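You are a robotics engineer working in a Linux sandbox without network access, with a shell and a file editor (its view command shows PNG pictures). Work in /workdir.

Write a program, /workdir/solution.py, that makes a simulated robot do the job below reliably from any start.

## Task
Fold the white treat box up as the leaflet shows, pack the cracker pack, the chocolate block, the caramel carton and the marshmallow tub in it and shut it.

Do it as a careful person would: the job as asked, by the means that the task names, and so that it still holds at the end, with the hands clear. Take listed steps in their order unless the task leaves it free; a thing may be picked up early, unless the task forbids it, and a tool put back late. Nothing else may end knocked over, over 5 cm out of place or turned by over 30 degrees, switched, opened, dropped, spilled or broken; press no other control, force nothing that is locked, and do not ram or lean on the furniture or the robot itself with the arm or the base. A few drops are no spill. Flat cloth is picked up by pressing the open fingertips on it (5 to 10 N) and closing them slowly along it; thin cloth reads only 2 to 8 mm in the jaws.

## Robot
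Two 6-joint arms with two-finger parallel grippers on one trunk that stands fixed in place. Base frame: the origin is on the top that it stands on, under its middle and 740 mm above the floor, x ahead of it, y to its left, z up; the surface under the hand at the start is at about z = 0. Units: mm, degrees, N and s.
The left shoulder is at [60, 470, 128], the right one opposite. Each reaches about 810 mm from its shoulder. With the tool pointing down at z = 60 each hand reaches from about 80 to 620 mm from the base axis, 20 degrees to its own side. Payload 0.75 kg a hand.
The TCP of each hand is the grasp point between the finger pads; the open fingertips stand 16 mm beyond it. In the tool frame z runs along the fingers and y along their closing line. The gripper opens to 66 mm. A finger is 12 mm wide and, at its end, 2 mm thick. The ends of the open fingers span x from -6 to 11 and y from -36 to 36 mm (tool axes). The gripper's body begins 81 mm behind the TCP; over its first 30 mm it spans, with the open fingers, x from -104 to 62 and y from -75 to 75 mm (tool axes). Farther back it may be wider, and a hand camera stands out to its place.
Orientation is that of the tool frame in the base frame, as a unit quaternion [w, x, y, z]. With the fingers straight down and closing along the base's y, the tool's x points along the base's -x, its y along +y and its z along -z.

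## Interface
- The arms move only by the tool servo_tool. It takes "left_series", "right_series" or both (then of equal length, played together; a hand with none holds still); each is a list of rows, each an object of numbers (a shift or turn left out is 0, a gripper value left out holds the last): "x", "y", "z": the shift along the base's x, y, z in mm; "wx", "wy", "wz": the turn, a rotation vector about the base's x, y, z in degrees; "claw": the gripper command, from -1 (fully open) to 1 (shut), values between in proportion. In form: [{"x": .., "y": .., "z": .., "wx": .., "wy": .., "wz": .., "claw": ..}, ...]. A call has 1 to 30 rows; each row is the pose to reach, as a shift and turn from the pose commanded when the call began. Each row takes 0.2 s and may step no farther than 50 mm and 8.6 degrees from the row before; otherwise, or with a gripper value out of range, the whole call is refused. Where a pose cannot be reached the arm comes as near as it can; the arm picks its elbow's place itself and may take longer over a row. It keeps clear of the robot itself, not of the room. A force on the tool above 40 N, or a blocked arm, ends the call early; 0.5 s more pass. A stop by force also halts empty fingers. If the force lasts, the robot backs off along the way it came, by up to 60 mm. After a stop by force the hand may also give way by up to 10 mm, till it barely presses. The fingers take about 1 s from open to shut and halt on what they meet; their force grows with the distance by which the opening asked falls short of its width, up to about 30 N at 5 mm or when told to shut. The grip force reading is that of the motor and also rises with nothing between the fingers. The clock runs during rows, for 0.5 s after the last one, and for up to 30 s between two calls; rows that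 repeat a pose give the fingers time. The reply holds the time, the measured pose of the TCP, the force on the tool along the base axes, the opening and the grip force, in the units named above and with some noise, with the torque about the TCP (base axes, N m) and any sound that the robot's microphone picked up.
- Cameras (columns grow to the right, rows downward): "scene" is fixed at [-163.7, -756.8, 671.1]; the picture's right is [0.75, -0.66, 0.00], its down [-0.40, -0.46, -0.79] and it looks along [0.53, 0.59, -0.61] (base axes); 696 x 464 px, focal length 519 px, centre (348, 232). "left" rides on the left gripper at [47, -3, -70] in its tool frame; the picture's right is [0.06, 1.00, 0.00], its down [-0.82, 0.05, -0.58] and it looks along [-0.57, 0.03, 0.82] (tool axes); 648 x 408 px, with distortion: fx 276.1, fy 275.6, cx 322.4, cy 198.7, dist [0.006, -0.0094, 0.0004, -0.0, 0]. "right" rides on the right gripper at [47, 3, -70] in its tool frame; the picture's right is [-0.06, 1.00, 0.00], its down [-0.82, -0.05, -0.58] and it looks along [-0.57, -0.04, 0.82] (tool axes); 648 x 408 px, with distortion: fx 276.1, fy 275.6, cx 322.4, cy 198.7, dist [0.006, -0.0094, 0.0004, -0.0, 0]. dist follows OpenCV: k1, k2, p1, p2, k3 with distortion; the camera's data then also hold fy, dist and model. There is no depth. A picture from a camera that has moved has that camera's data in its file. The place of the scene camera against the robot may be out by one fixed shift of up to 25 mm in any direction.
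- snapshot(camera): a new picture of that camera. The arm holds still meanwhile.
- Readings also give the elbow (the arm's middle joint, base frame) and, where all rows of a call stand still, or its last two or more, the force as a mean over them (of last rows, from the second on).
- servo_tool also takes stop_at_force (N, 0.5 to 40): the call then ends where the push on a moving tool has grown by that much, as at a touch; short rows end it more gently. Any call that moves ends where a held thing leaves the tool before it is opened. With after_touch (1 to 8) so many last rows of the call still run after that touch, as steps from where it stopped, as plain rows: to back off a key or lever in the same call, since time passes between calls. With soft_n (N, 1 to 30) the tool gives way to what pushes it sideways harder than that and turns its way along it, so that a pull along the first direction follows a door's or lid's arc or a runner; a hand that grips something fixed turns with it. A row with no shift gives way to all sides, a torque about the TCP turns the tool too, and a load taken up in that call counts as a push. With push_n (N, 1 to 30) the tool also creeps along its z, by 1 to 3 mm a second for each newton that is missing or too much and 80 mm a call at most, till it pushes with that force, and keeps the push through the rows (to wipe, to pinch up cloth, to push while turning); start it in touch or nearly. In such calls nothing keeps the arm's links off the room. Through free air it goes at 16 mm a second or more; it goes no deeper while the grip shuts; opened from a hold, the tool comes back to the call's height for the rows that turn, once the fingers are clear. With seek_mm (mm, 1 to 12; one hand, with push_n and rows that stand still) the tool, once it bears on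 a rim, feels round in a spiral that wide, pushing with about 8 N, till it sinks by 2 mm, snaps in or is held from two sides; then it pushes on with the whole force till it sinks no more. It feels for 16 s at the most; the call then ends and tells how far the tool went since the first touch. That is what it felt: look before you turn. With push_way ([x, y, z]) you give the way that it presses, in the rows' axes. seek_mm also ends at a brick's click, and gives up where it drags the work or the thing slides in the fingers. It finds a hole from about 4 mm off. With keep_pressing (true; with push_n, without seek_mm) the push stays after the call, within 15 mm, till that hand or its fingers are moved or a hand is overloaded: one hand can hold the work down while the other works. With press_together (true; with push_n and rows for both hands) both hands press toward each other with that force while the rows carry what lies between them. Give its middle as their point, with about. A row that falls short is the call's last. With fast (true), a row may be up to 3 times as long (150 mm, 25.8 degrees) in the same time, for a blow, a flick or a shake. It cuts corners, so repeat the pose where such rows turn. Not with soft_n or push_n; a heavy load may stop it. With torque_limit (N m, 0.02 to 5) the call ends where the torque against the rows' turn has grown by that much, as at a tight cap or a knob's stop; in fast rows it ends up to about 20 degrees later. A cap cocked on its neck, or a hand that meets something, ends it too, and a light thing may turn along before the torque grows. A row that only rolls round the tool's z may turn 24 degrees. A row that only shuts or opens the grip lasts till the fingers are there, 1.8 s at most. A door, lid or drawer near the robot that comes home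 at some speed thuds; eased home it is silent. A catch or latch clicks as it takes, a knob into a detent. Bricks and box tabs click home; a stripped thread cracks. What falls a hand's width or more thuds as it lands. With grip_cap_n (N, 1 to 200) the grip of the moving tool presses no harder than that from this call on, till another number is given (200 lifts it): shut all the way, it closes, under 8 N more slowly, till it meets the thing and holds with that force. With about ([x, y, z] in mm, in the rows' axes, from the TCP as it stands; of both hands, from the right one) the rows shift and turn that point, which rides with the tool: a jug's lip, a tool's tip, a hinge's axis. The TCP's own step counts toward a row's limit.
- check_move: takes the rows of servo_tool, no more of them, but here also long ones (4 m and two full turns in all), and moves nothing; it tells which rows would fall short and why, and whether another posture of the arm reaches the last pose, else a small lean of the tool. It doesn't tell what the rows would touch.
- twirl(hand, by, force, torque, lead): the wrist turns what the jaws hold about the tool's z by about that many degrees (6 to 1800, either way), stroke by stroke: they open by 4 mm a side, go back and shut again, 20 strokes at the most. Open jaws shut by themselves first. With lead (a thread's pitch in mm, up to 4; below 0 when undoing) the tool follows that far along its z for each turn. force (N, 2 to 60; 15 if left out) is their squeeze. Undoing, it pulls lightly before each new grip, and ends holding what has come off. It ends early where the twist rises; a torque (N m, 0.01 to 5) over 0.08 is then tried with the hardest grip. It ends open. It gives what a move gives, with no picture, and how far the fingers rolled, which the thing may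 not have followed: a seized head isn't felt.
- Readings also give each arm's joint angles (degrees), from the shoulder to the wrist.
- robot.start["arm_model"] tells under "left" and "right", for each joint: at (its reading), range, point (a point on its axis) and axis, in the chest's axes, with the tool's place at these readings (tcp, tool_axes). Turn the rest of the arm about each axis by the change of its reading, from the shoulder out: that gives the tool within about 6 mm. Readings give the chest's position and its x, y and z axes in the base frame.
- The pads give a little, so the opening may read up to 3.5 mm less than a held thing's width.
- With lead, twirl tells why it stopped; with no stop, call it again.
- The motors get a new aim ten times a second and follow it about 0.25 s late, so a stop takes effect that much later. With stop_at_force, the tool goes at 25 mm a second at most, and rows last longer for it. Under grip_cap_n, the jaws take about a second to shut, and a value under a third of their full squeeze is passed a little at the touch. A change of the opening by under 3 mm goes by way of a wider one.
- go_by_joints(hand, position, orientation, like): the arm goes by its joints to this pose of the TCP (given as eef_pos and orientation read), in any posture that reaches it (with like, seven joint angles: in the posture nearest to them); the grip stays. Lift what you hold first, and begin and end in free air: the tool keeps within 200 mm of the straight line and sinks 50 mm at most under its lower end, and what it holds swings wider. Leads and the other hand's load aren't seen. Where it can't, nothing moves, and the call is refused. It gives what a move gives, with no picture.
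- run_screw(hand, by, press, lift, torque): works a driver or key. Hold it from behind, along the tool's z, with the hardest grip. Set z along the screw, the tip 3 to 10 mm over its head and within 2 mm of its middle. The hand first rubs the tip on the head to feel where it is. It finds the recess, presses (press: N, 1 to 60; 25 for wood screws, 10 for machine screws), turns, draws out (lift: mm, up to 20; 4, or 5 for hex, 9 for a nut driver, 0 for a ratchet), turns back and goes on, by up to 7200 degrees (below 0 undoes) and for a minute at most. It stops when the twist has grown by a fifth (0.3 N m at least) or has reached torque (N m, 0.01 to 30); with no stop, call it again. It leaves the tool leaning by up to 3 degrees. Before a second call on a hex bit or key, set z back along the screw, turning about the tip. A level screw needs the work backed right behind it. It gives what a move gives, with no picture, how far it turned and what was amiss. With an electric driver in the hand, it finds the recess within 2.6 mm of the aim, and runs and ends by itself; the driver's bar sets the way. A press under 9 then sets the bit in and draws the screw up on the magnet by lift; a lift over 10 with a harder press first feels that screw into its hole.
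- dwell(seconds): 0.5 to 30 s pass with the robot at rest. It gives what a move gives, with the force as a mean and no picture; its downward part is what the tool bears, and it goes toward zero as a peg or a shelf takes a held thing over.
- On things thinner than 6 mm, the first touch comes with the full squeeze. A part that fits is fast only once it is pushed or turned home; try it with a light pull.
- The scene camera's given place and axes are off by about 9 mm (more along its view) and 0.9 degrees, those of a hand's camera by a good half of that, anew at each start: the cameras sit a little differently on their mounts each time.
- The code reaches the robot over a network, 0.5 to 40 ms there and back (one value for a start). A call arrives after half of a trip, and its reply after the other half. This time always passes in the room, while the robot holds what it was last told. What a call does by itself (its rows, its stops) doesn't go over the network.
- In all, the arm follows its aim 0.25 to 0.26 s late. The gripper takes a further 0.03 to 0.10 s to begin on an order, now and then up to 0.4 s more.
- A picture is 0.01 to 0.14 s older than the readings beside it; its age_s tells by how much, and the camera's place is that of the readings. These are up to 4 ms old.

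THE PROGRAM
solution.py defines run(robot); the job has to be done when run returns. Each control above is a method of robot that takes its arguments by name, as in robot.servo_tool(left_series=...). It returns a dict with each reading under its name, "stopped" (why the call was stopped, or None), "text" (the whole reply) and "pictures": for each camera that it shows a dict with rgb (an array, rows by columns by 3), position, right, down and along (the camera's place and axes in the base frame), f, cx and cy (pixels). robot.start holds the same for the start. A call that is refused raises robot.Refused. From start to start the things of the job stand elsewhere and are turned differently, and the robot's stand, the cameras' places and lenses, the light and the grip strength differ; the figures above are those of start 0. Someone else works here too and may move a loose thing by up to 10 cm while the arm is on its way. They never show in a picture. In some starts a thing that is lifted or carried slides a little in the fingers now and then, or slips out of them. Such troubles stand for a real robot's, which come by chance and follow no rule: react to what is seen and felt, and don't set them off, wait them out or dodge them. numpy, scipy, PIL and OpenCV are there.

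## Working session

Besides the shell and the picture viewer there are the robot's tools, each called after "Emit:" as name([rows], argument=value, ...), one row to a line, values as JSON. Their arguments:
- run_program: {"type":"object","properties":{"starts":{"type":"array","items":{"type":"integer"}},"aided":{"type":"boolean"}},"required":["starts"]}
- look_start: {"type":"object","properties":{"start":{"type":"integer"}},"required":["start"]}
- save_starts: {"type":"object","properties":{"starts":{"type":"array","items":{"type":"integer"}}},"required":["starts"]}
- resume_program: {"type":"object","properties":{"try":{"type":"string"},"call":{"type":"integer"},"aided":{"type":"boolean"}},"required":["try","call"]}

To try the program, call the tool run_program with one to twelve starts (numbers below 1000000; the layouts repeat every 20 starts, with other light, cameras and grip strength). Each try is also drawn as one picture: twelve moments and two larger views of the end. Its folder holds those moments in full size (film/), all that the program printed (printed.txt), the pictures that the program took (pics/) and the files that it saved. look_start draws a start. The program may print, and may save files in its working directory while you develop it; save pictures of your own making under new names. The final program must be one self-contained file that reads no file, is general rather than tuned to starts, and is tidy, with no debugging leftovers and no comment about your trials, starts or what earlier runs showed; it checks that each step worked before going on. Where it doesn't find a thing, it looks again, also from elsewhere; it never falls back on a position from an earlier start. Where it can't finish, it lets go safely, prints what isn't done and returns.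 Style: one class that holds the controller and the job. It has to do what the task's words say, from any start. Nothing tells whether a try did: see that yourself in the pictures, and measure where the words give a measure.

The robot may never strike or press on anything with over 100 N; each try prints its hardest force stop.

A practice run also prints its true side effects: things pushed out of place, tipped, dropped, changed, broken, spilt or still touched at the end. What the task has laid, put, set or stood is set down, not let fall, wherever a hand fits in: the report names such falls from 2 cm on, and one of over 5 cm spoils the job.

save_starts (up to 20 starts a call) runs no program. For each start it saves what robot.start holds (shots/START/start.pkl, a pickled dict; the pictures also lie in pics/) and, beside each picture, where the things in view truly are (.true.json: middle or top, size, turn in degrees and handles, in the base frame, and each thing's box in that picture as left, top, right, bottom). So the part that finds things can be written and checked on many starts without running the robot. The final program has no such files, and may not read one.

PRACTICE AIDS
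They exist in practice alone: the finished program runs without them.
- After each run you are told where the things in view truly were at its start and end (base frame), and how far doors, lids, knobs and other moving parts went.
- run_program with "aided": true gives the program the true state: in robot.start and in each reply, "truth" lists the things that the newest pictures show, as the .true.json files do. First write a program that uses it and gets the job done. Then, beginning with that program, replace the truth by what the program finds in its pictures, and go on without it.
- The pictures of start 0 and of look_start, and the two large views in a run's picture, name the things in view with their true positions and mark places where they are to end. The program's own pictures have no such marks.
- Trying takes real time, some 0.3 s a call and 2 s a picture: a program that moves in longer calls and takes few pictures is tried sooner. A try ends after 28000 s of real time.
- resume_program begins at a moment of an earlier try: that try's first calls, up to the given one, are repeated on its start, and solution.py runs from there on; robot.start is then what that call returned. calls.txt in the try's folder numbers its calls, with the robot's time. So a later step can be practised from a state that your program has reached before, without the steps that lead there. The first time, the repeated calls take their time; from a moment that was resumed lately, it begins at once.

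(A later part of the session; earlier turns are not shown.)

Emit:
run_program(starts=[323,324,328,329,339,326,332,333,336,337,338,320], aided=true)

```text
start 323: the program ran to its end; ended at 2406 s after 1332 calls; force stops 2, the hardest at 40 N; side effects: none; picture: runs/071_start323/film.png
truly, at the start (base frame, mm): white treat box middle [247.0, -321.0, 2.0], turned 168.0 degrees; cracker pack middle [125.0, -3.0, 15.0], turned 34.0 degrees; white treat box inside top [246.0, -323.0, 3.0], turned 168.0 degrees; chocolate block middle [401.0, 74.0, 10.0], turned -84.0 degrees; caramel carton middle [72.0, 103.0, 15.0], turned 107.0 degrees; marshmallow tub middle [228.0, 22.0, 18.0], turned -22.0 degrees; white treat box inner wall middle [282.0, -150.0, 2.0], turned to 0.0 degrees (shut 90.0, open 0.0); white treat box wall top middle [276.0, -176.0, 2.0], turned to -0.0 degrees (shut 90.0, open 0.0); white treat box front wall middle [271.0, -203.0, 2.0], turned to -0.0 degrees (shut 90.0, open 0.0); white treat box right front ear middle [158.0, -178.0, 2.0], turned to -0.0 degrees (shut 90.0, open 0.0); box leaflet middle [530.0, -341.0, 133.0], turned -93.0 degrees; white treat box left front ear middle [384.0, -225.0, 2.0], turned to -0.0 degrees (shut 90.0, open 0.0); white treat box left back ear middle [336.0, -462.0, 2.0], turned to 0.0 degrees (shut 90.0, open 0.0); white treat box left side middle [360.0, -345.0, 2.0], turned to 0.0 degrees (shut 90.0, open 0.0); coconut collar middle [300.0, 290.0, 15.0], turned -90.0 degrees; white treat box back wall middle [222.0, -440.0, 2.0], turned to -0.0 degrees (shut 90.0, open 0.0)
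truly, at the end (base frame, mm): white treat box inside top [291.0, 84.0, 3.0], turned -179.0 degrees; medium trunk ring middle [240.0, 395.0, 8.0], turned -90.0 degrees; palm crown middle [180.0, 290.0, 13.0], turned -90.0 degrees; coconut collar middle [300.0, 290.0, 15.0], turned -90.0 degrees; white treat box wall top middle [289.0, 179.0, 50.0], turned to 89.6 degrees (shut 90.0, open 0.0); small trunk ring middle [160.0, 395.0, 8.0], turned -90.0 degrees; large trunk ring middle [325.0, 395.0, 8.0], turned -90.0 degrees; white treat box front wall middle [289.0, 183.0, 26.0], turned to 89.4 degrees (shut 90.0, open 0.0); white treat box inner wall middle [289.0, 175.0, 26.0], turned to 89.5 degrees (shut 90.0, open 0.0); white treat box lid flap middle [289.0, 171.0, 24.0], turned to 85.3 degrees (shut 90.0, open 0.0); top shoot middle [410.0, 327.0, 29.0], turned -90.0 degrees; medium trunk ring middle [240.0, 480.0, 8.0], turned -90.0 degrees; small coconut middle [410.0, 379.0, 21.0], turned -90.0 degrees; small trunk ring middle [160.0, 480.0, 8.0], turned -90.0 degrees; large trunk ring middle [325.0, 480.0, 8.0], turned -90.0 degrees; small coconut middle [410.0, 431.0, 21.0], turned -90.0 degrees
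truly, parts that move: white treat box inner wall turns from 90 (shut) to 0 (open) degrees: 0 at the start, 0 to 109.2 on the way, 89.5 at the end; white treat box wall top turns from 90 (shut) to 0 (open) degrees: -0 at the start, -3.5 to 96.7 on the way, 89.6 at the end; white treat box front wall turns from 90 (shut) to 0 (open) degrees: -0 at the start, -0.2 to 92.9 on the way, 89.4 at the end; white treat box right front ear turns from 90 (shut) to 0 (open) degrees: -0 at the start, -30.3 to 172 on the way, 89.6 at the end; white treat box left front ear turns from 90 (shut) to 0 (open) degrees: -0 at the start, -36 to 172 on the way, 89.6 at the end; white treat box left back ear turns from 90 (shut) to 0 (open) degrees: 0 at the start, -36.2 to 172 on the way, 91 at the end; white treat box left side turns from 90 (shut) to 0 (open) degrees: 0 at the start, 0 to 151.1 on the way, 89.5 at the end; white treat box back wall turns from 90 (shut) to 0 (open) degrees: -0 at the start, -0.3 to 90.5 on the way, 87.5 at the end

start 324: the program ran to its end; ended at 2290 s after 1272 calls; force stops 3, the hardest at 40 N; side effects: none; picture: runs/071_start324/film.png
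truly, at the start (base frame, mm): white treat box middle [192.0, -269.0, 2.0], turned 177.0 degrees; cracker pack middle [263.0, 56.0, 15.0], turned -35.0 degrees; white treat box inside top [192.0, -271.0, 3.0], turned 177.0 degrees; chocolate block middle [392.0, -145.0, 10.0], turned -94.0 degrees; caramel carton middle [376.0, 75.0, 15.0], turned -71.0 degrees; marshmallow tub middle [463.0, 136.0, 18.0], turned 96.0 degrees; white treat box inner wall middle [201.0, -95.0, 2.0], turned to 0.0 degrees (shut 90.0, open 0.0); white treat box wall top middle [200.0, -121.0, 2.0], turned to -0.0 degrees (shut 90.0, open 0.0); white treat box left front ear middle [314.0, -153.0, 2.0], turned to -0.0 degrees (shut 90.0, open 0.0); white treat box front wall middle [198.0, -149.0, 2.0], turned to -0.0 degrees (shut 90.0, open 0.0); white treat box right front ear middle [83.0, -141.0, 2.0], turned to -0.0 degrees (shut 90.0, open 0.0); white treat box left side middle [307.0, -275.0, 2.0], turned to 0.0 degrees (shut 90.0, open 0.0); white treat box left back ear middle [301.0, -395.0, 2.0], turned to 0.0 degrees (shut 90.0, open 0.0); palm crown middle [230.0, 290.0, 13.0], turned -90.0 degrees; coconut collar middle [350.0, 290.0, 15.0], turned -90.0 degrees; white treat box back wall middle [186.0, -390.0, 2.0], turned to -0.0 degrees (shut 90.0, open 0.0)
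truly, at the end (base frame, mm): white treat box inside top [292.0, 80.0, 3.0], turned -179.0 degrees; palm crown middle [230.0, 290.0, 13.0], turned -90.0 degrees; medium trunk ring middle [290.0, 395.0, 8.0], turned -90.0 degrees; small trunk ring middle [210.0, 395.0, 8.0], turned -90.0 degrees; white treat box wall top middle [291.0, 176.0, 50.0], turned to 87.2 degrees (shut 90.0, open 0.0); coconut collar middle [350.0, 290.0, 15.0], turned -90.0 degrees; white treat box front wall middle [291.0, 179.0, 26.0], turned to 89.4 degrees (shut 90.0, open 0.0); white treat box inner wall middle [291.0, 172.0, 26.0], turned to 92.0 degrees (shut 90.0, open 0.0); large trunk ring middle [375.0, 395.0, 8.0], turned -90.0 degrees; white treat box lid flap middle [291.0, 167.0, 23.0], turned to 86.0 degrees (shut 90.0, open 0.0); medium trunk ring middle [290.0, 480.0, 8.0], turned -90.0 degrees; small trunk ring middle [210.0, 480.0, 8.0], turned -90.0 degrees; top shoot middle [460.0, 327.0, 29.0], turned -90.0 degrees; large trunk ring middle [375.0, 480.0, 8.0], turned -90.0 degrees; small coconut middle [460.0, 379.0, 21.0], turned -90.0 degrees; small coconut middle [460.0, 431.0, 21.0], turned -90.0 degrees
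truly, parts that move: white treat box inner wall turns from 90 (shut) to 0 (open) degrees: 0 at the start, 0 to 108.3 on the way, 92 at the end; white treat box wall top turns from 90 (shut) to 0 (open) degrees: -0 at the start, -0.4 to 98.1 on the way, 87.2 at the end; white treat box left front ear turns from 90 (shut) to 0 (open) degrees: -0 at the start, -28.7 to 172 on the way, 89.6 at the end; white treat box front wall turns from 90 (shut) to 0 (open) degrees: -0 at the start, -0.2 to 92.4 on the way, 89.4 at the end; white treat box right front ear turns from 90 (shut) to 0 (open) degrees: -0 at the start, -23.4 to 171.9 on the way, 89.6 at the end; white treat box left side turns from 90 (shut) to 0 (open) degrees: 0 at the start, 0 to 149.4 on the way, 89.6 at the end; white treat box left back ear turns from 90 (shut) to 0 (open) degrees: 0 at the start, -28.8 to 172 on the way, 91.4 at the end; white treat box back wall turns from 90 (shut) to 0 (open) degrees: -0 at the start, -0.5 to 90.5 on the way, 88.2 at the end

start 328: the program ran to its end; ended at 2273 s after 1276 calls; force stops 4, the hardest at 41 N; side effects: none; picture: runs/071_start328/film.png
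truly, at the start (base frame, mm): white treat box middle [236.0, -295.0, 2.0], turned 151.0 degrees; cracker pack middle [85.0, -80.0, 15.0], turned -73.0 degrees; white treat box inside top [235.0, -296.0, 3.0], turned 151.0 degrees; chocolate block middle [109.0, 115.0, 10.0], turned -125.0 degrees; caramel carton middle [377.0, 129.0, 15.0], turned -163.0 degrees; marshmallow tub middle [244.0, 28.0, 18.0], turned -115.0 degrees; white treat box inner wall middle [321.0, -142.0, 2.0], turned to 0.0 degrees (shut 90.0, open 0.0); white treat box right front ear middle [195.0, -132.0, 2.0], turned to -0.0 degrees (shut 90.0, open 0.0); white treat box wall top middle [308.0, -165.0, 2.0], turned to -0.0 degrees (shut 90.0, open 0.0); white treat box front wall middle [295.0, -189.0, 2.0], turned to -0.0 degrees (shut 90.0, open 0.0); white treat box left side middle [337.0, -351.0, 2.0], turned to 0.0 degrees (shut 90.0, open 0.0); white treat box left back ear middle [279.0, -456.0, 2.0], turned to 0.0 degrees (shut 90.0, open 0.0); box leaflet middle [546.0, -262.0, 133.0], turned -90.0 degrees; white treat box left front ear middle [397.0, -244.0, 2.0], turned to -0.0 degrees (shut 90.0, open 0.0); white treat box back wall middle [178.0, -400.0, 2.0], turned to -0.0 degrees (shut 90.0, open 0.0); white treat box right side middle [135.0, -239.0, 2.0], turned to 0.0 degrees (shut 90.0, open 0.0)
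truly, at the end (base frame, mm): coconut collar middle [300.0, 290.0, 15.0], turned -90.0 degrees; medium trunk ring middle [240.0, 395.0, 8.0], turned -90.0 degrees; palm crown middle [180.0, 290.0, 13.0], turned -90.0 degrees; white treat box wall top middle [291.0, 170.0, 50.0], turned to 89.4 degrees (shut 90.0, open 0.0); large trunk ring middle [325.0, 395.0, 8.0], turned -90.0 degrees; small trunk ring middle [160.0, 395.0, 8.0], turned -90.0 degrees; top shoot middle [410.0, 327.0, 29.0], turned -90.0 degrees; white treat box front wall middle [291.0, 173.0, 26.0], turned to 89.4 degrees (shut 90.0, open 0.0); white treat box inner wall middle [291.0, 166.0, 26.0], turned to 89.8 degrees (shut 90.0, open 0.0); small coconut middle [410.0, 379.0, 21.0], turned -90.0 degrees; white treat box lid flap middle [291.0, 162.0, 23.0], turned to 85.7 degrees (shut 90.0, open 0.0); medium trunk ring middle [240.0, 480.0, 8.0], turned -90.0 degrees; large trunk ring middle [325.0, 480.0, 8.0], turned -90.0 degrees; small coconut middle [410.0, 431.0, 21.0], turned -90.0 degrees; coconut holder middle [410.0, 405.0, 7.0], turned -90.0 degrees; small trunk ring middle [160.0, 480.0, 8.0], turned -90.0 degrees
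truly, parts that move: white treat box inner wall turns from 90 (shut) to 0 (open) degrees: 0 at the start, 0 to 108.9 on the way, 89.8 at the end; white treat box right front ear turns from 90 (shut) to 0 (open) degrees: -0 at the start, -27.3 to 172 on the way, 89.6 at the end; white treat box wall top turns from 90 (shut) to 0 (open) degrees: -0 at the start, -1.1 to 97.6 on the way, 89.4 at the end; white treat box front wall turns from 90 (shut) to 0 (open) degrees: -0 at the start, -0.2 to 92.1 on the way, 89.4 at the end; white treat box left side turns from 90 (shut) to 0 (open) degrees: 0 at the start, 0 to 149.3 on the way, 89.5 at the end; white treat box left back ear turns from 90 (shut) to 0 (open) degrees: 0 at the start, -28.4 to 171.7 on the way, 90.1 at the end; white treat box left front ear turns from 90 (shut) to 0 (open) degrees: -0 at the start, -28.3 to 172 on the way, 89.6 at the end; white treat box back wall turns from 90 (shut) to 0 (open) degrees: -0 at the start, -0.5 to 90.6 on the way, 88 at the end

start 329: the program ran to its end; ended at 2250 s after 1231 calls; force stops 2, the hardest at 40 N; side effects: none; picture: runs/071_start329/film.png
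truly, at the start (base frame, mm): white treat box middle [224.0, -224.0, 2.0], turned -171.0 degrees; cracker pack middle [206.0, 66.0, 15.0], turned -91.0 degrees; white treat box inside top [224.0, -226.0, 3.0], turned -171.0 degrees; chocolate block middle [360.0, -8.0, 10.0], turned 139.0 degrees; caramel carton middle [190.0, 169.0, 15.0], turned -56.0 degrees; marshmallow tub middle [458.0, 34.0, 18.0], turned -50.0 degrees; white treat box left front ear middle [318.0, -85.0, 2.0], turned to -0.0 degrees (shut 90.0, open 0.0); white treat box left side middle [338.0, -206.0, 2.0], turned to 0.0 degrees (shut 90.0, open 0.0); coconut collar middle [300.0, 290.0, 15.0], turned -90.0 degrees; white treat box inner wall middle [196.0, -51.0, 2.0], turned to 0.0 degrees (shut 90.0, open 0.0); box leaflet middle [539.0, -232.0, 133.0], turned -88.0 degrees; white treat box front wall middle [204.0, -105.0, 2.0], turned to -0.0 degrees (shut 90.0, open 0.0); top shoot middle [410.0, 327.0, 29.0], turned -90.0 degrees; white treat box wall top middle [200.0, -78.0, 2.0], turned to -0.0 degrees (shut 90.0, open 0.0); white treat box left back ear middle [357.0, -324.0, 2.0], turned to 0.0 degrees (shut 90.0, open 0.0); white treat box back wall middle [243.0, -343.0, 2.0], turned to -0.0 degrees (shut 90.0, open 0.0)
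truly, at the end (base frame, mm): white treat box inside top [313.0, 79.0, 3.0], turned -178.0 degrees; coconut collar middle [300.0, 290.0, 15.0], turned -90.0 degrees; medium trunk ring middle [240.0, 395.0, 8.0], turned -90.0 degrees; palm crown middle [180.0, 290.0, 13.0], turned -90.0 degrees; white treat box wall top middle [309.0, 174.0, 50.0], turned to 89.5 degrees (shut 90.0, open 0.0); large trunk ring middle [325.0, 395.0, 8.0], turned -90.0 degrees; small trunk ring middle [160.0, 395.0, 8.0], turned -90.0 degrees; top shoot middle [410.0, 327.0, 29.0], turned -90.0 degrees; white treat box front wall middle [309.0, 178.0, 26.0], turned to 89.4 degrees (shut 90.0, open 0.0); white treat box inner wall middle [310.0, 171.0, 26.0], turned to 89.6 degrees (shut 90.0, open 0.0); small coconut middle [410.0, 379.0, 21.0], turned -90.0 degrees; white treat box lid flap middle [310.0, 166.0, 23.0], turned to 85.2 degrees (shut 90.0, open 0.0); medium trunk ring middle [240.0, 480.0, 8.0], turned -90.0 degrees; large trunk ring middle [325.0, 480.0, 8.0], turned -90.0 degrees; small coconut middle [410.0, 431.0, 21.0], turned -90.0 degrees; coconut holder middle [410.0, 405.0, 7.0], turned -90.0 degrees
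truly, parts that move: white treat box left front ear turns from 90 (shut) to 0 (open) degrees: -0 at the start, -36.2 to 172 on the way, 89.6 at the end; white treat box left side turns from 90 (shut) to 0 (open) degrees: 0 at the start, 0 to 151.4 on the way, 89.6 at the end; white treat box inner wall turns from 90 (shut) to 0 (open) degrees: 0 at the start, 0 to 108.6 on the way, 89.6 at the end; white treat box front wall turns from 90 (shut) to 0 (open) degrees: -0 at the start, -0.2 to 91.6 on the way, 89.4 at the end; white treat box wall top turns from 90 (shut) to 0 (open) degrees: -0 at the start, -2.5 to 97.2 on the way, 89.5 at the end; white treat box left back ear turns from 90 (shut) to 0 (open) degrees: 0 at the start, -36.4 to 172 on the way, 91.3 at the end; white treat box back wall turns from 90 (shut) to 0 (open) degrees: -0 at the start, -1.1 to 90.5 on the way, 87.5 at the end; white treat box right back ear turns from 90 (shut) to 0 (open) degrees: 0 at the start, -28.4 to 172 on the way, 90.1 at the end

start 339: the program ran to its end; ended at 719 s after 398 calls; force stops 0; side effects: none; picture: runs/071_start339/film.png
truly, at the start (base frame, mm): white treat box middle [228.0, -153.0, 2.0], turned 150.0 degrees; cracker pack middle [142.0, 115.0, 15.0], turned -90.0 degrees; white treat box inside top [227.0, -155.0, 3.0], turned 150.0 degrees; chocolate block middle [312.0, 176.0, 10.0], turned 168.0 degrees; caramel carton middle [506.0, 138.0, 15.0], turned 88.0 degrees; marshmallow tub middle [371.0, 49.0, 18.0], turned 84.0 degrees; white treat box left side middle [328.0, -211.0, 2.0], turned to 0.0 degrees (shut 90.0, open 0.0); white treat box left front ear middle [389.0, -105.0, 2.0], turned to -0.0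 degrees (shut 90.0, open 0.0); white treat box front wall middle [288.0, -49.0, 2.0], turned to -0.0 degrees (shut 90.0, open 0.0); white treat box wall top middle [302.0, -25.0, 2.0], turned to -0.0 degrees (shut 90.0, open 0.0); white treat box inner wall middle [315.0, -2.0, 2.0], turned to 0.0 degrees (shut 90.0, open 0.0); white treat box left back ear middle [267.0, -315.0, 2.0], turned to 0.0 degrees (shut 90.0, open 0.0); white treat box back wall middle [167.0, -258.0, 2.0], turned to -0.0 degrees (shut 90.0, open 0.0); box leaflet middle [578.0, -139.0, 133.0], turned -91.0 degrees; white treat box right side middle [127.0, -95.0, 2.0], turned to 0.0 degrees (shut 90.0, open 0.0); white treat box right front ear middle [189.0, 11.0, 2.0], turned to -0.0 degrees (shut 90.0, open 0.0)
truly, at the end (base frame, mm): white treat box middle [228.0, -153.0, 2.0], turned 150.0 degrees; cracker pack middle [142.0, 115.0, 15.0], turned -90.0 degrees; white treat box inside top [227.0, -155.0, 3.0], turned 150.0 degrees; chocolate block middle [312.0, 176.0, 10.0], turned 168.0 degrees; caramel carton middle [430.0, 175.0, 15.0], turned 83.0 degrees; marshmallow tub middle [439.0, 228.0, 26.0], turned 48.0 degrees; white treat box back wall middle [167.0, -258.0, 2.0], turned to -0.0 degrees (shut 90.0, open 0.0); white treat box right side middle [127.0, -95.0, 2.0], turned to 0.0 degrees (shut 90.0, open 0.0); palm crown middle [230.0, 440.0, 13.0], turned -90.0 degrees; white treat box right back ear middle [67.0, -199.0, 2.0], turned to 0.0 degrees (shut 90.0, open 0.0); white treat box left side middle [328.0, -211.0, 2.0], turned to 0.0 degrees (shut 90.0, open 0.0); coconut collar middle [350.0, 440.0, 15.0], turned -90.0 degrees; white treat box left back ear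 middle [267.0, -315.0, 2.0], turned to 0.0 degrees (shut 90.0, open 0.0); white treat box front wall middle [288.0, -49.0, 2.0], turned to -0.0 degrees (shut 90.0, open 0.0); white treat box lid middle [109.0, -358.0, 2.0], turned to 0.0 degrees (shut 90.0, open 0.0); white treat box right front ear middle [189.0, 11.0, 2.0], turned to -0.0 degrees (shut 90.0, open 0.0)
truly, parts that move: white treat box left side turns from 90 (shut) to 0 (open) degrees: 0 at the start, 0 to 0 on the way, 0 at the end; white treat box left front ear turns from 90 (shut) to 0 (open) degrees: -0 at the start, -0 to -0 on the way, -0 at the end; white treat box front wall turns from 90 (shut) to 0 (open) degrees: -0 at the start, -0 to -0 on the way, -0 at the end; white treat box wall top turns from 90 (shut) to 0 (open) degrees: -0 at the start, -0 to -0 on the way, -0 at the end; white treat box inner wall turns from 90 (shut) to 0 (open) degrees: 0 at the start, 0 to 0 on the way, 0 at the end; white treat box left back ear turns from 90 (shut) to 0 (open) degrees: 0 at the start, 0 to 0 on the way, 0 at the end; white treat box back wall turns from 90 (shut) to 0 (open) degrees: -0 at the start, -0 to -0 on the way, -0 at the end; white treat box right side turns from 90 (shut) to 0 (open) degrees: 0 at the start, 0 to 0 on the way, 0 at the end

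start 326: the program ran to its end; ended at 2428 s after 1340 calls; force stops 0; side effects: none; picture: runs/071_start326/film.png
truly, at the start (base frame, mm): white treat box middle [268.0, -225.0, 2.0], turned 159.0 degrees; cracker pack middle [148.0, 14.0, 15.0], turned 56.0 degrees; white treat box inside top [267.0, -227.0, 3.0], turned 159.0 degrees; chocolate block middle [424.0, 17.0, 10.0], turned -103.0 degrees; caramel carton middle [378.0, 173.0, 15.0], turned 74.0 degrees; marshmallow tub middle [520.0, 128.0, 18.0], turned 55.0 degrees; white treat box left side middle [375.0, -267.0, 2.0], turned to 0.0 degrees (shut 90.0, open 0.0); white treat box inner wall middle [331.0, -62.0, 2.0], turned to 0.0 degrees (shut 90.0, open 0.0); white treat box wall top middle [322.0, -87.0, 2.0], turned to -0.0 degrees (shut 90.0, open 0.0); white treat box left front ear middle [420.0, -153.0, 2.0], turned to -0.0 degrees (shut 90.0, open 0.0); white treat box left back ear middle [331.0, -379.0, 2.0], turned to 0.0 degrees (shut 90.0, open 0.0); white treat box front wall middle [312.0, -113.0, 2.0], turned to -0.0 degrees (shut 90.0, open 0.0); white treat box back wall middle [224.0, -338.0, 2.0], turned to -0.0 degrees (shut 90.0, open 0.0); box leaflet middle [592.0, -226.0, 133.0], turned -90.0 degrees; white treat box right front ear middle [205.0, -69.0, 2.0], turned to -0.0 degrees (shut 90.0, open 0.0); white treat box right side middle [160.0, -183.0, 2.0], turned to 0.0 degrees (shut 90.0, open 0.0)
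truly, at the end (base frame, mm): white treat box inside top [297.0, 86.0, 3.0], turned -179.0 degrees; palm crown middle [230.0, 340.0, 13.0], turned -90.0 degrees; white treat box wall top middle [296.0, 181.0, 50.0], turned to 88.7 degrees (shut 90.0, open 0.0); coconut collar middle [350.0, 340.0, 15.0], turned -90.0 degrees; medium trunk ring middle [290.0, 445.0, 8.0], turned -90.0 degrees; small trunk ring middle [210.0, 445.0, 8.0], turned -90.0 degrees; white treat box front wall middle [295.0, 185.0, 26.0], turned to 89.4 degrees (shut 90.0, open 0.0); white treat box inner wall middle [296.0, 177.0, 26.0], turned to 90.5 degrees (shut 90.0, open 0.0); white treat box lid flap middle [296.0, 173.0, 23.0], turned to 85.7 degrees (shut 90.0, open 0.0); large trunk ring middle [375.0, 445.0, 8.0], turned -90.0 degrees; top shoot middle [460.0, 377.0, 29.0], turned -90.0 degrees; medium trunk ring middle [290.0, 530.0, 8.0], turned -90.0 degrees; small trunk ring middle [210.0, 530.0, 8.0], turned -90.0 degrees; small coconut middle [460.0, 429.0, 21.0], turned -90.0 degrees; white treat box lid middle [297.0, 81.0, 46.0], turned to 94.1 degrees (shut 90.0, open 0.0); large trunk ring middle [375.0, 530.0, 8.0], turned -90.0 degrees
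truly, parts that move: white treat box left side turns from 90 (shut) to 0 (open) degrees: 0 at the start, 0 to 149.2 on the way, 89.6 at the end; white treat box inner wall turns from 90 (shut) to 0 (open) degrees: 0 at the start, 0 to 109.3 on the way, 90.5 at the end; white treat box wall top turns from 90 (shut) to 0 (open) degrees: -0 at the start, -1.4 to 97.3 on the way, 88.7 at the end; white treat box left front ear turns from 90 (shut) to 0 (open) degrees: -0 at the start, -28.7 to 172 on the way, 89.6 at the end; white treat box left back ear turns from 90 (shut) to 0 (open) degrees: 0 at the start, -28.8 to 172 on the way, 91.5 at the end; white treat box front wall turns from 90 (shut) to 0 (open) degrees: -0 at the start, -0.5 to 90 on the way, 89.4 at the end; white treat box back wall turns from 90 (shut) to 0 (open) degrees: -0 at the start, -0.5 to 90.6 on the way, 87.9 at the end; white treat box right front ear turns from 90 (shut) to 0 (open) degrees: -0 at the start, -34.7 to 172 on the way, 89.6 at the end

start 332: the program ran to its end; ended at 2279 s after 1283 calls; force stops 1, the hardest at 44 N; side effects: none; picture: runs/071_start332/film.png
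truly, at the start (base frame, mm): white treat box middle [225.0, -224.0, 2.0], turned -165.0 degrees; cracker pack middle [167.0, 80.0, 15.0], turned -93.0 degrees; white treat box inside top [225.0, -226.0, 3.0], turned -165.0 degrees; chocolate block middle [296.0, 109.0, 10.0], turned -66.0 degrees; caramel carton middle [191.0, 282.0, 15.0], turned 44.0 degrees; marshmallow tub middle [420.0, 209.0, 18.0], turned -48.0 degrees; white treat box left side middle [336.0, -194.0, 2.0], turned to 0.0 degrees (shut 90.0, open 0.0); white treat box left front ear middle [304.0, -76.0, 2.0], turned to -0.0 degrees (shut 90.0, open 0.0); box leaflet middle [542.0, -151.0, 133.0], turned -92.0 degrees; white treat box front wall middle [193.0, -108.0, 2.0], turned to -0.0 degrees (shut 90.0, open 0.0); white treat box wall top middle [186.0, -82.0, 2.0], turned to -0.0 degrees (shut 90.0, open 0.0); white treat box left back ear middle [368.0, -310.0, 2.0], turned to 0.0 degrees (shut 90.0, open 0.0); white treat box inner wall middle [179.0, -56.0, 2.0], turned to 0.0 degrees (shut 90.0, open 0.0); white treat box back wall middle [257.0, -341.0, 2.0], turned to -0.0 degrees (shut 90.0, open 0.0); white treat box right side middle [113.0, -255.0, 2.0], turned to 0.0 degrees (shut 90.0, open 0.0); white treat box right front ear middle [81.0, -137.0, 2.0], turned to -0.0 degrees (shut 90.0, open 0.0)
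truly, at the end (base frame, mm): coconut collar middle [300.0, 390.0, 15.0], turned -90.0 degrees; palm crown middle [180.0, 390.0, 13.0], turned -90.0 degrees; white treat box wall top middle [288.0, 176.0, 50.0], turned to 89.1 degrees (shut 90.0, open 0.0); white treat box front wall middle [288.0, 179.0, 26.0], turned to 89.4 degrees (shut 90.0, open 0.0); white treat box inner wall middle [288.0, 172.0, 26.0], turned to 90.0 degrees (shut 90.0, open 0.0); white treat box lid flap middle [288.0, 168.0, 23.0], turned to 86.1 degrees (shut 90.0, open 0.0); medium trunk ring middle [240.0, 495.0, 8.0], turned -90.0 degrees; top shoot middle [410.0, 427.0, 29.0], turned -90.0 degrees; small trunk ring middle [160.0, 495.0, 8.0], turned -90.0 degrees; large trunk ring middle [325.0, 495.0, 8.0], turned -90.0 degrees; small coconut middle [410.0, 479.0, 21.0], turned -90.0 degrees; white treat box lid middle [291.0, 76.0, 46.0], turned to 93.8 degrees (shut 90.0, open 0.0); white treat box right side middle [199.0, 80.0, 26.0], turned to 89.5 degrees (shut 90.0, open 0.0); white treat box right lid wing middle [203.0, 76.0, 27.0], turned to 89.6 degrees (shut 90.0, open 0.0); coconut holder middle [410.0, 505.0, 7.0], turned -90.0 degrees; small coconut middle [410.0, 531.0, 21.0], turned -90.0 degrees
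truly, parts that move: white treat box left side turns from 90 (shut) to 0 (open) degrees: 0 at the start, 0 to 148.1 on the way, 89.5 at the end; white treat box left front ear turns from 90 (shut) to 0 (open) degrees: -0 at the start, -25.3 to 172 on the way, 89.6 at the end; white treat box front wall turns from 90 (shut) to 0 (open) degrees: -0 at the start, -0.2 to 90.1 on the way, 89.4 at the end; white treat box wall top turns from 90 (shut) to 0 (open) degrees: -0 at the start, -0.1 to 97.3 on the way, 89.1 at the end; white treat box left back ear turns from 90 (shut) to 0 (open) degrees: 0 at the start, -25.4 to 172 on the way, 90.5 at the end; white treat box inner wall turns from 90 (shut) to 0 (open) degrees: 0 at the start, -0.1 to 107.9 on the way, 90 at the end; white treat box back wall turns from 90 (shut) to 0 (open) degrees: -0 at the start, -0.5 to 90.5 on the way, 88.3 at the end; white treat box right side turns from 90 (shut) to 0 (open) degrees: 0 at the start, 0 to 150 on the way, 89.5 at the end

start 333: the program ran to its end; ended at 2104 s after 1186 calls; force stops 1, the hardest at 40 N; side effects: none; picture: runs/071_start333/film.png
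truly, at the start (base frame, mm): white treat box middle [212.0, -245.0, 2.0], turned 144.0 degrees; cracker pack middle [200.0, 189.0, 15.0], turned 137.0 degrees; white treat box inside top [211.0, -247.0, 3.0], turned 144.0 degrees; chocolate block middle [56.0, 149.0, 10.0], turned 86.0 degrees; caramel carton middle [145.0, 29.0, 15.0], turned -91.0 degrees; marshmallow tub middle [336.0, 42.0, 18.0], turned -37.0 degrees; white treat box front wall middle [284.0, -148.0, 2.0], turned to -0.0 degrees (shut 90.0, open 0.0); white treat box wall top middle [300.0, -126.0, 2.0], turned to -0.0 degrees (shut 90.0, open 0.0); white treat box inner wall middle [316.0, -104.0, 2.0], turned to 0.0 degrees (shut 90.0, open 0.0); white treat box left front ear middle [378.0, -215.0, 2.0], turned to -0.0 degrees (shut 90.0, open 0.0); box leaflet middle [536.0, -223.0, 133.0], turned -86.0 degrees; white treat box right front ear middle [191.0, -78.0, 2.0], turned to -0.0 degrees (shut 90.0, open 0.0); white treat box left side middle [305.0, -314.0, 2.0], turned to 0.0 degrees (shut 90.0, open 0.0); white treat box right side middle [119.0, -177.0, 2.0], turned to 0.0 degrees (shut 90.0, open 0.0); white treat box back wall middle [141.0, -343.0, 2.0], turned to -0.0 degrees (shut 90.0, open 0.0); white treat box left back ear middle [234.0, -410.0, 2.0], turned to 0.0 degrees (shut 90.0, open 0.0)
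truly, at the end (base frame, mm): white treat box inside top [296.0, 74.0, 3.0], turned -180.0 degrees; coconut collar middle [300.0, 340.0, 15.0], turned -90.0 degrees; palm crown middle [180.0, 340.0, 13.0], turned -90.0 degrees; white treat box wall top middle [295.0, 169.0, 50.0], turned to 88.6 degrees (shut 90.0, open 0.0); medium trunk ring middle [240.0, 445.0, 8.0], turned -90.0 degrees; top shoot middle [410.0, 377.0, 29.0], turned -90.0 degrees; large trunk ring middle [325.0, 445.0, 8.0], turned -90.0 degrees; white treat box front wall middle [295.0, 173.0, 26.0], turned to 89.4 degrees (shut 90.0, open 0.0); white treat box inner wall middle [295.0, 166.0, 26.0], turned to 90.6 degrees (shut 90.0, open 0.0); small trunk ring middle [160.0, 445.0, 8.0], turned -90.0 degrees; white treat box lid flap middle [295.0, 161.0, 23.0], turned to 86.3 degrees (shut 90.0, open 0.0); small coconut middle [410.0, 429.0, 21.0], turned -90.0 degrees; small coconut middle [410.0, 481.0, 21.0], turned -90.0 degrees; coconut holder middle [410.0, 455.0, 7.0], turned -90.0 degrees; medium trunk ring middle [240.0, 530.0, 8.0], turned -90.0 degrees; large trunk ring middle [325.0, 530.0, 8.0], turned -90.0 degrees
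truly, parts that move: white treat box front wall turns from 90 (shut) to 0 (open) degrees: -0 at the start, -0.2 to 89.8 on the way, 89.4 at the end; white treat box wall top turns from 90 (shut) to 0 (open) degrees: -0 at the start, -0.1 to 97 on the way, 88.6 at the end; white treat box inner wall turns from 90 (shut) to 0 (open) degrees: 0 at the start, 0 to 108.9 on the way, 90.6 at the end; white treat box left front ear turns from 90 (shut) to 0 (open) degrees: -0 at the start, -39.1 to 172 on the way, 89.6 at the end; white treat box right front ear turns from 90 (shut) to 0 (open) degrees: -0 at the start, -30 to 172 on the way, 89.6 at the end; white treat box left side turns from 90 (shut) to 0 (open) degrees: 0 at the start, 0 to 151.6 on the way, 89.5 at the end; white treat box right side turns from 90 (shut) to 0 (open) degrees: 0 at the start, 0 to 149.3 on the way, 89.5 at the end; white treat box back wall turns from 90 (shut) to 0 (open) degrees: -0 at the start, -0.7 to 90.5 on the way, 88.4 at the end

start 336: the program ran to its end; ended at 2437 s after 1357 calls; force stops 3, the hardest at 40 N; side effects: none; picture: runs/071_start336/film.png
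truly, at the start (base frame, mm): white treat box middle [215.0, -195.0, 2.0], turned 151.0 degrees; cracker pack middle [108.0, 135.0, 15.0], turned 0.0 degrees; white treat box inside top [214.0, -197.0, 3.0], turned 151.0 degrees; chocolate block middle [365.0, 54.0, 10.0], turned -85.0 degrees; caramel carton middle [306.0, 185.0, 15.0], turned -73.0 degrees; marshmallow tub middle [407.0, 207.0, 18.0], turned -146.0 degrees; white treat box inner wall middle [300.0, -42.0, 2.0], turned to 0.0 degrees (shut 90.0, open 0.0); white treat box left front ear middle [375.0, -144.0, 2.0], turned to -0.0 degrees (shut 90.0, open 0.0); white treat box wall top middle [287.0, -65.0, 2.0], turned to -0.0 degrees (shut 90.0, open 0.0); box leaflet middle [537.0, -152.0, 133.0], turned -89.0 degrees; white treat box front wall middle [274.0, -89.0, 2.0], turned to -0.0 degrees (shut 90.0, open 0.0); white treat box left side middle [316.0, -251.0, 2.0], turned to 0.0 degrees (shut 90.0, open 0.0); white treat box right front ear middle [173.0, -32.0, 2.0], turned to -0.0 degrees (shut 90.0, open 0.0); coconut collar middle [300.0, 390.0, 15.0], turned -90.0 degrees; white treat box left back ear middle [258.0, -356.0, 2.0], turned to 0.0 degrees (shut 90.0, open 0.0); white treat box right side middle [114.0, -139.0, 2.0], turned to 0.0 degrees (shut 90.0, open 0.0)
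truly, at the end (base frame, mm): coconut collar middle [300.0, 390.0, 15.0], turned -90.0 degrees; white treat box wall top middle [290.0, 181.0, 50.0], turned to 90.0 degrees (shut 90.0, open 0.0); palm crown middle [180.0, 390.0, 13.0], turned -90.0 degrees; white treat box front wall middle [290.0, 184.0, 26.0], turned to 89.4 degrees (shut 90.0, open 0.0); white treat box inner wall middle [290.0, 177.0, 26.0], turned to 89.2 degrees (shut 90.0, open 0.0); white treat box lid flap middle [290.0, 172.0, 23.0], turned to 85.2 degrees (shut 90.0, open 0.0); top shoot middle [410.0, 427.0, 29.0], turned -90.0 degrees; medium trunk ring middle [240.0, 495.0, 8.0], turned -90.0 degrees; large trunk ring middle [325.0, 495.0, 8.0], turned -90.0 degrees; small trunk ring middle [160.0, 495.0, 8.0], turned -90.0 degrees; small coconut middle [410.0, 479.0, 21.0], turned -90.0 degrees; white treat box lid middle [294.0, 80.0, 46.0], turned to 94.5 degrees (shut 90.0, open 0.0); coconut holder middle [410.0, 505.0, 7.0], turned -90.0 degrees; small coconut middle [410.0, 531.0, 21.0], turned -90.0 degrees; white treat box right side middle [202.0, 84.0, 26.0], turned to 89.6 degrees (shut 90.0, open 0.0); white treat box right lid wing middle [207.0, 79.0, 27.0], turned to 89.7 degrees (shut 90.0, open 0.0)
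truly, parts that move: white treat box inner wall turns from 90 (shut) to 0 (open) degrees: 0 at the start, -0.3 to 109 on the way, 89.2 at the end; white treat box left front ear turns from 90 (shut) to 0 (open) degrees: -0 at the start, -53.9 to 172 on the way, 89.6 at the end; white treat box wall top turns from 90 (shut) to 0 (open) degrees: -0 at the start, -0.2 to 97.6 on the way, 90 at the end; white treat box front wall turns from 90 (shut) to 0 (open) degrees: -0 at the start, -0.2 to 92.6 on the way, 89.4 at the end; white treat box left side turns from 90 (shut) to 0 (open) degrees: 0 at the start, 0 to 153.8 on the way, 89.6 at the end; white treat box right front ear turns from 90 (shut) to 0 (open) degrees: -0 at the start, -30.4 to 172 on the way, 89.6 at the end; white treat box left back ear turns from 90 (shut) to 0 (open) degrees: 0 at the start, -53.9 to 172 on the way, 90.6 at the end; white treat box right side turns from 90 (shut) to 0 (open) degrees: 0 at the start, 0 to 149.1 on the way, 89.6 at the end

start 337: the program ran to its end; ended at 2157 s after 1213 calls; force stops 0; side effects: none; picture: runs/071_start337/film.png
truly, at the start (base frame, mm): white treat box middle [292.0, -249.0, 2.0], turned 163.0 degrees; cracker pack middle [421.0, 2.0, 15.0], turned -83.0 degrees; white treat box inside top [292.0, -251.0, 3.0], turned 163.0 degrees; chocolate block middle [429.0, 137.0, 10.0], turned 55.0 degrees; caramel carton middle [225.0, 62.0, 15.0], turned 75.0 degrees; marshmallow tub middle [310.0, 90.0, 18.0], turned 168.0 degrees; white treat box left side middle [403.0, -283.0, 2.0], turned to 0.0 degrees (shut 90.0, open 0.0); white treat box inner wall middle [344.0, -82.0, 2.0], turned to 0.0 degrees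 (shut 90.0, open 0.0); white treat box front wall middle [328.0, -133.0, 2.0], turned to -0.0 degrees (shut 90.0, open 0.0); white treat box left front ear middle [439.0, -166.0, 2.0], turned to -0.0 degrees (shut 90.0, open 0.0); box leaflet middle [581.0, -240.0, 133.0], turned -90.0 degrees; white treat box wall top middle [336.0, -107.0, 2.0], turned to -0.0 degrees (shut 90.0, open 0.0); coconut collar middle [350.0, 290.0, 15.0], turned -90.0 degrees; white treat box right front ear middle [218.0, -98.0, 2.0], turned to -0.0 degrees (shut 90.0, open 0.0); white treat box back wall middle [257.0, -364.0, 2.0], turned to -0.0 degrees (shut 90.0, open 0.0); white treat box left back ear middle [368.0, -398.0, 2.0], turned to 0.0 degrees (shut 90.0, open 0.0)
truly, at the end (base frame, mm): palm crown middle [230.0, 290.0, 13.0], turned -90.0 degrees; small trunk ring middle [210.0, 395.0, 8.0], turned -90.0 degrees; medium trunk ring middle [290.0, 395.0, 8.0], turned -90.0 degrees; white treat box wall top middle [294.0, 180.0, 50.0], turned to 89.6 degrees (shut 90.0, open 0.0); coconut collar middle [350.0, 290.0, 15.0], turned -90.0 degrees; white treat box front wall middle [294.0, 183.0, 26.0], turned to 89.4 degrees (shut 90.0, open 0.0); white treat box inner wall middle [294.0, 176.0, 26.0], turned to 89.6 degrees (shut 90.0, open 0.0); large trunk ring middle [375.0, 395.0, 8.0], turned -90.0 degrees; white treat box lid flap middle [294.0, 172.0, 24.0], turned to 85.5 degrees (shut 90.0, open 0.0); small trunk ring middle [210.0, 480.0, 8.0], turned -90.0 degrees; medium trunk ring middle [290.0, 480.0, 8.0], turned -90.0 degrees; large trunk ring middle [375.0, 480.0, 8.0], turned -90.0 degrees; top shoot middle [460.0, 327.0, 29.0], turned -90.0 degrees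; small coconut middle [460.0, 379.0, 21.0], turned -90.0 degrees; small coconut middle [460.0, 431.0, 21.0], turned -90.0 degrees; white treat box lid middle [295.0, 80.0, 46.0], turned to 94.2 degrees (shut 90.0, open 0.0)
truly, parts that move: white treat box left side turns from 90 (shut) to 0 (open) degrees: 0 at the start, 0 to 152.2 on the way, 89.6 at the end; white treat box inner wall turns from 90 (shut) to 0 (open) degrees: 0 at the start, 0 to 109.4 on the way, 89.6 at the end; white treat box front wall turns from 90 (shut) to 0 (open) degrees: -0 at the start, -0.2 to 91.2 on the way, 89.4 at the end; white treat box left front ear turns from 90 (shut) to 0 (open) degrees: -0 at the start, -40.1 to 172 on the way, 89.6 at the end; white treat box wall top turns from 90 (shut) to 0 (open) degrees: -0 at the start, -1.9 to 96.5 on the way, 89.6 at the end; white treat box right front ear turns from 90 (shut) to 0 (open) degrees: -0 at the start, -23.9 to 172 on the way, 89.6 at the end; white treat box back wall turns from 90 (shut) to 0 (open) degrees: -0 at the start, -0.5 to 90.6 on the way, 87.7 at the end; white treat box left back ear turns from 90 (shut) to 0 (open) degrees: 0 at the start, -40.2 to 172 on the way, 91.7 at the end

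start 338: the program ran to its end; ended at 2078 s after 1165 calls; force stops 1, the hardest at 40 N; side effects: none; picture: runs/071_start338/film.png
truly, at the start (base frame, mm): white treat box middle [244.0, -148.0, 2.0], turned 160.0 degrees; cracker pack middle [233.0, 145.0, 15.0], turned 146.0 degrees; white treat box inside top [244.0, -150.0, 3.0], turned 160.0 degrees; chocolate block middle [481.0, 228.0, 10.0], turned -14.0 degrees; caramel carton middle [353.0, 100.0, 15.0], turned 72.0 degrees; marshmallow tub middle [111.0, 139.0, 18.0], turned 57.0 degrees; white treat box left front ear middle [394.0, -72.0, 2.0], turned to -0.0 degrees (shut 90.0, open 0.0); white treat box left side middle [353.0, -187.0, 2.0], turned to 0.0 degrees (shut 90.0, open 0.0); white treat box front wall middle [285.0, -34.0, 2.0], turned to -0.0 degrees (shut 90.0, open 0.0); white treat box wall top middle [294.0, -9.0, 2.0], turned to -0.0 degrees (shut 90.0, open 0.0); white treat box inner wall middle [303.0, 17.0, 2.0], turned to 0.0 degrees (shut 90.0, open 0.0); box leaflet middle [593.0, -103.0, 133.0], turned -88.0 degrees; white treat box right front ear middle [177.0, 6.0, 2.0], turned to -0.0 degrees (shut 90.0, open 0.0); white treat box left back ear middle [313.0, -300.0, 2.0], turned to 0.0 degrees (shut 90.0, open 0.0); white treat box right side middle [135.0, -109.0, 2.0], turned to 0.0 degrees (shut 90.0, open 0.0); white treat box back wall middle [204.0, -262.0, 2.0], turned to -0.0 degrees (shut 90.0, open 0.0)
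truly, at the end (base frame, mm): white treat box inside top [296.0, 73.0, 3.0], turned -180.0 degrees; white treat box wall top middle [296.0, 168.0, 50.0], turned to 89.2 degrees (shut 90.0, open 0.0); palm crown middle [230.0, 440.0, 13.0], turned -90.0 degrees; white treat box front wall middle [296.0, 171.0, 26.0], turned to 89.4 degrees (shut 90.0, open 0.0); white treat box inner wall middle [296.0, 164.0, 26.0], turned to 89.9 degrees (shut 90.0, open 0.0); white treat box lid flap middle [296.0, 161.0, 23.0], turned to 87.8 degrees (shut 90.0, open 0.0); coconut collar middle [350.0, 440.0, 15.0], turned -90.0 degrees; small trunk ring middle [210.0, 545.0, 8.0], turned -90.0 degrees; medium trunk ring middle [290.0, 545.0, 8.0], turned -90.0 degrees; white treat box lid middle [296.0, 69.0, 46.0], turned to 92.4 degrees (shut 90.0, open 0.0); white treat box right side middle [205.0, 74.0, 26.0], turned to 89.8 degrees (shut 90.0, open 0.0); white treat box right lid wing middle [209.0, 72.0, 27.0], turned to 89.3 degrees (shut 90.0, open 0.0); top shoot middle [460.0, 477.0, 29.0], turned -90.0 degrees; large trunk ring middle [375.0, 545.0, 8.0], turned -90.0 degrees; white treat box left lid wing middle [382.0, 72.0, 27.0], turned to 94.5 degrees (shut 90.0, open 0.0); white treat box left side middle [388.0, 75.0, 26.0], turned to 89.6 degrees (shut 90.0, open 0.0)
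truly, parts that move: white treat box left front ear turns from 90 (shut) to 0 (open) degrees: -0 at the start, -27.2 to 172 on the way, 89.6 at the end; white treat box left side turns from 90 (shut) to 0 (open) degrees: 0 at the start, 0 to 147.2 on the way, 89.6 at the end; white treat box front wall turns from 90 (shut) to 0 (open) degrees: -0 at the start, -0.2 to 90.6 on the way, 89.4 at the end; white treat box wall top turns from 90 (shut) to 0 (open) degrees: -0 at the start, -3 to 95.9 on the way, 89.2 at the end; white treat box inner wall turns from 90 (shut) to 0 (open) degrees: 0 at the start, 0 to 109.2 on the way, 89.9 at the end; white treat box right front ear turns from 90 (shut) to 0 (open) degrees: -0 at the start, -27.1 to 172 on the way, 89.6 at the end; white treat box left back ear turns from 90 (shut) to 0 (open) degrees: 0 at the start, -27.1 to 171.8 on the way, 92.6 at the end; white treat box right side turns from 90 (shut) to 0 (open) degrees: 0 at the start, 0 to 148.8 on the way, 89.8 at the end

start 320: the program ran to its end; ended at 2308 s after 1271 calls; force stops 0; side effects: none; picture: runs/071_start320/film.png
truly, at the start (base frame, mm): white treat box middle [325.0, -200.0, 2.0], turned -178.0 degrees; cracker pack middle [333.0, 206.0, 15.0], turned -112.0 degrees; white treat box inside top [325.0, -202.0, 3.0], turned -178.0 degrees; chocolate block middle [180.0, 76.0, 10.0], turned -125.0 degrees; caramel carton middle [356.0, 88.0, 15.0], turned 95.0 degrees; marshmallow tub middle [500.0, 114.0, 18.0], turned -9.0 degrees; white treat box front wall middle [321.0, -79.0, 2.0], turned to -0.0 degrees (shut 90.0, open 0.0); white treat box right front ear middle [205.0, -81.0, 2.0], turned to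 -0.0 degrees (shut 90.0, open 0.0); white treat box wall top middle [320.0, -52.0, 2.0], turned to -0.0 degrees (shut 90.0, open 0.0); white treat box right side middle [209.0, -204.0, 2.0], turned to 0.0 degrees (shut 90.0, open 0.0); white treat box inner wall middle [319.0, -25.0, 2.0], turned to 0.0 degrees (shut 90.0, open 0.0); coconut collar middle [350.0, 340.0, 15.0], turned -90.0 degrees; white treat box left front ear middle [436.0, -74.0, 2.0], turned to -0.0 degrees (shut 90.0, open 0.0); white treat box left side middle [440.0, -196.0, 2.0], turned to 0.0 degrees (shut 90.0, open 0.0); top shoot middle [460.0, 377.0, 29.0], turned -90.0 degrees; white treat box right back ear middle [213.0, -324.0, 2.0], turned to 0.0 degrees (shut 90.0, open 0.0)
truly, at the end (base frame, mm): white treat box inside top [293.0, 79.0, 3.0], turned -180.0 degrees; palm crown middle [230.0, 340.0, 13.0], turned -90.0 degrees; white treat box wall top middle [293.0, 174.0, 50.0], turned to 88.7 degrees (shut 90.0, open 0.0); coconut collar middle [350.0, 340.0, 15.0], turned -90.0 degrees; small trunk ring middle [210.0, 445.0, 8.0], turned -90.0 degrees; medium trunk ring middle [290.0, 445.0, 8.0], turned -90.0 degrees; white treat box front wall middle [293.0, 178.0, 26.0], turned to 89.4 degrees (shut 90.0, open 0.0); white treat box inner wall middle [293.0, 170.0, 26.0], turned to 90.4 degrees (shut 90.0, open 0.0); white treat box lid flap middle [293.0, 166.0, 23.0], turned to 86.5 degrees (shut 90.0, open 0.0); large trunk ring middle [375.0, 445.0, 8.0], turned -90.0 degrees; top shoot middle [460.0, 377.0, 29.0], turned -90.0 degrees; small trunk ring middle [210.0, 530.0, 8.0], turned -90.0 degrees; medium trunk ring middle [290.0, 530.0, 8.0], turned -90.0 degrees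; small coconut middle [460.0, 429.0, 21.0], turned -90.0 degrees; white treat box lid middle [293.0, 75.0, 46.0], turned to 93.4 degrees (shut 90.0, open 0.0); large trunk ring middle [375.0, 530.0, 8.0], turned -90.0 degrees
truly, parts that move: white treat box front wall turns from 90 (shut) to 0 (open) degrees: -0 at the start, -0.2 to 91.5 on the way, 89.4 at the end; white treat box right front ear turns from 90 (shut) to 0 (open) degrees: -0 at the start, -37.4 to 172 on the way, 89.6 at the end; white treat box wall top turns from 90 (shut) to 0 (open) degrees: -0 at the start, -0.4 to 97.3 on the way, 88.7 at the end; white treat box right side turns from 90 (shut) to 0 (open) degrees: 0 at the start, 0 to 151.3 on the way, 89.5 at the end; white treat box inner wall turns from 90 (shut) to 0 (open) degrees: 0 at the start, -0.2 to 109.5 on the way, 90.4 at the end; white treat box left front ear turns from 90 (shut) to 0 (open) degrees: -0 at the start, -31.3 to 172 on the way, 89.6 at the end; white treat box left side turns from 90 (shut) to 0 (open) degrees: 0 at the start, 0 to 149.8 on the way, 89.5 at the end; white treat box right back ear turns from 90 (shut) to 0 (open) degrees: 0 at the start, -37.4 to 172 on the way, 90.6 at the end
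```

```bash
cd /workdir; python src/sum.py 071 130
```

```text
320 207 #rfs | slide | |LS7 |LS25 |LS36 slide | |LS70 |LS80 |LS84 | ; 362 #rns | slide | | |RS4 |RS19 |RS38 |RS68 |RS78 |RS85 ; 565 #ciw | | | | |IW21 ; 630 #rfwoe | !653 the inner wall does not pass over the ears |RS85 LFE89 RFE89 FW51 WT48 IW24 | ; 777 #cfw | slide | |LW7 |LW26 slide | |LW42 share0.55 |LW79 |LW98 ; 902 #cnw | slide | |RW4 |RW24 |RW72 share0.54 |RW92 share0.54 ; 1271 DONE t=2308
323 575 #ciw | !585 force | |IW3 |IW13 slide | |IW26 ; 657 #rfwoe | !679 the inner wall does not pass over the ears |LFE91 RFE92 FW51 WT47 IW28 |LS89 RS89 RFE90 FW90 WT79 IW100 ; 1001 #cf | | |FL19 |FL56 |FL60 ; 1187 #pcc | l !1202 the caramel carton is not in the hand | l | ; 1241 #pcb | l !1257 stopped in row 6 (left hand): the held thing left  | l | ; 1332 DONE t=2406
324 146 #scba r l ; 254 #rfs | slide | |LS13 |LS31 |LS34 !333 force | |LS69 |LS79 |LS84 ; 394 #rns | !408 force | |RS8 |RS27 !455 force |RS48 |RS69 |RS78 |RS83 ; 625 #rfwoe | !647 the inner wall does not pass over the ears |RS83 FW51 WT48 IW16 IW~68/16 |WT78 IW101 ; 1094 #pcp | l !1109 the cracker pack is not in the hand | l | ; 1181 #pcb | l !1197 stopped in row 6 (left hand): the held thing left  | l | ; 1272 DONE t=2290
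326 223 #rfs | slide | |LS3 |LS7 | |LS29 slide | |LS68 |LS80 |LS84 ; 515 #tffei | LFE~-3/-10 slide | |LS82 LFE93 ; 561 #tnfei | RFE~-3/-14 slide | RFE~-3/-14 |RS83 RFE92 ; 643 #rfwoe | slide | | WT~111/82 ; 787 #cfw | slide | |LW7 |LW19 |LW30 slide | |LW75 |LW94 ; 912 #cnw | slide | | | | |RW7 |RW10 |RW32 |RW68 slide | |RW93 ; 1340 DONE t=2428
328 87 #smta l !95 the marshmallow tub is not in the hand l ; 364 #rns | slide | |RS11 |RS31 |RS69 !444 force |RS80 slide | |RS83 ; 488 #tffei | LFE~-2/-12 slide | !518 force | |LS82 LFE92 ; 631 #rfwoe | !653 the inner wall does not pass over the ears |RS83 FW51 WT48 IW18 WT~32/48 IW~34/18 |WT79 IW100 ; 704 #tfbei | !719 force | slide | |LBE94 ; 796 #cfw | slide | |LW6 |LW22 slide | |LW40 |LW76 |LW96 ; 920 #cnw | !934 force | slide | |RW16 |RW61 |RW92 ; 1013 #cf | |FL24 |FL61 share0.54 ; 1276 DONE t=2273
329 341 #rns | slide | !372 force | |RS30 |RS69 |RS80 |RS85 ; 558 #rfwoe | | WT~37/82 IW~42/97 | WT~38/83 IW~42/96 |IW96 ERR[ 6 -1  0] WT~41/83 IW~41/96 slide | ; 863 #cnw | slide | |RW17 !911 force |RW45 |RW73 |RW96 ; 1231 DONE t=2250
332 203 #rfs | slide | |LS4 |LS9 |LS19 slide | |LS33 |LS69 |LS79 slide | |LS84 ; 479 #tffei | slide | !509 force | |LS82 LFE94 ; 841 #cnw | slide | | | | | |RW10 |RW36 |RW70 |RW96 ; 1283 DONE t=2279
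333 154 #sctm | slide | slide | slide | ; 243 #rfs | slide | !275 force | |LS22 |LS37 |LS72 |LS80 slide | |LS86 ; 486 #tffei | LFE~-4/-17 slide | |LS83 LFE92 ; 1186 DONE t=2104
336 144 #scba l !151 the fingers do not get down round the chocolate bl l ; 233 #rfs | slide | |LS3 |LS7 |LS24 |LS36 slide | |LS70 |LS81 |LS86 ; 386 #rns | !400 force | slide | |RS5 |RS12 |RS29 |RS68 |RS80 slide | |RS84 ; 542 #tffei | LFE~-3/-25 slide | LFE~-3/-25 |LS83 LFE93 ; 633 #ciw | !643 force | | |WT4 |IW14 ; 695 #rfwoe | slide | !736 the inner wall does not pass over the ears |RS83 FW51 WT48 IW16 WT~91/48 IW~84/16 | ; 786 #tfbei |WT90 IW89 LBE~-2/-25 slide | LBE~-1/-25 |LBE91 ; 971 #cnw | slide | |RW15 !1019 force | |RW71 |RW95 ; 1357 DONE t=2437
337 237 #rfs | slide | |LS14 |LS28 |LS48 slide | |LS71 |LS79 |LS83 |LS86 ; 497 #tffei | LFE~-2/-17 slide | LFE~-2/-17 |LS82 LFE93 ; 588 #ciw | |IW5 |IW9 |IW24 ; 1213 DONE t=2157
338 571 #rfwoe | !588 force |FW20 WT42 IW27 | IW~19/98 | ; 1165 DONE t=2078
339 88 #smta l survey survey !146 the marshmallow tub is not to be seen survey survey !188 the marshmallow tub is not to be seen surve ; 398 FAILED
```

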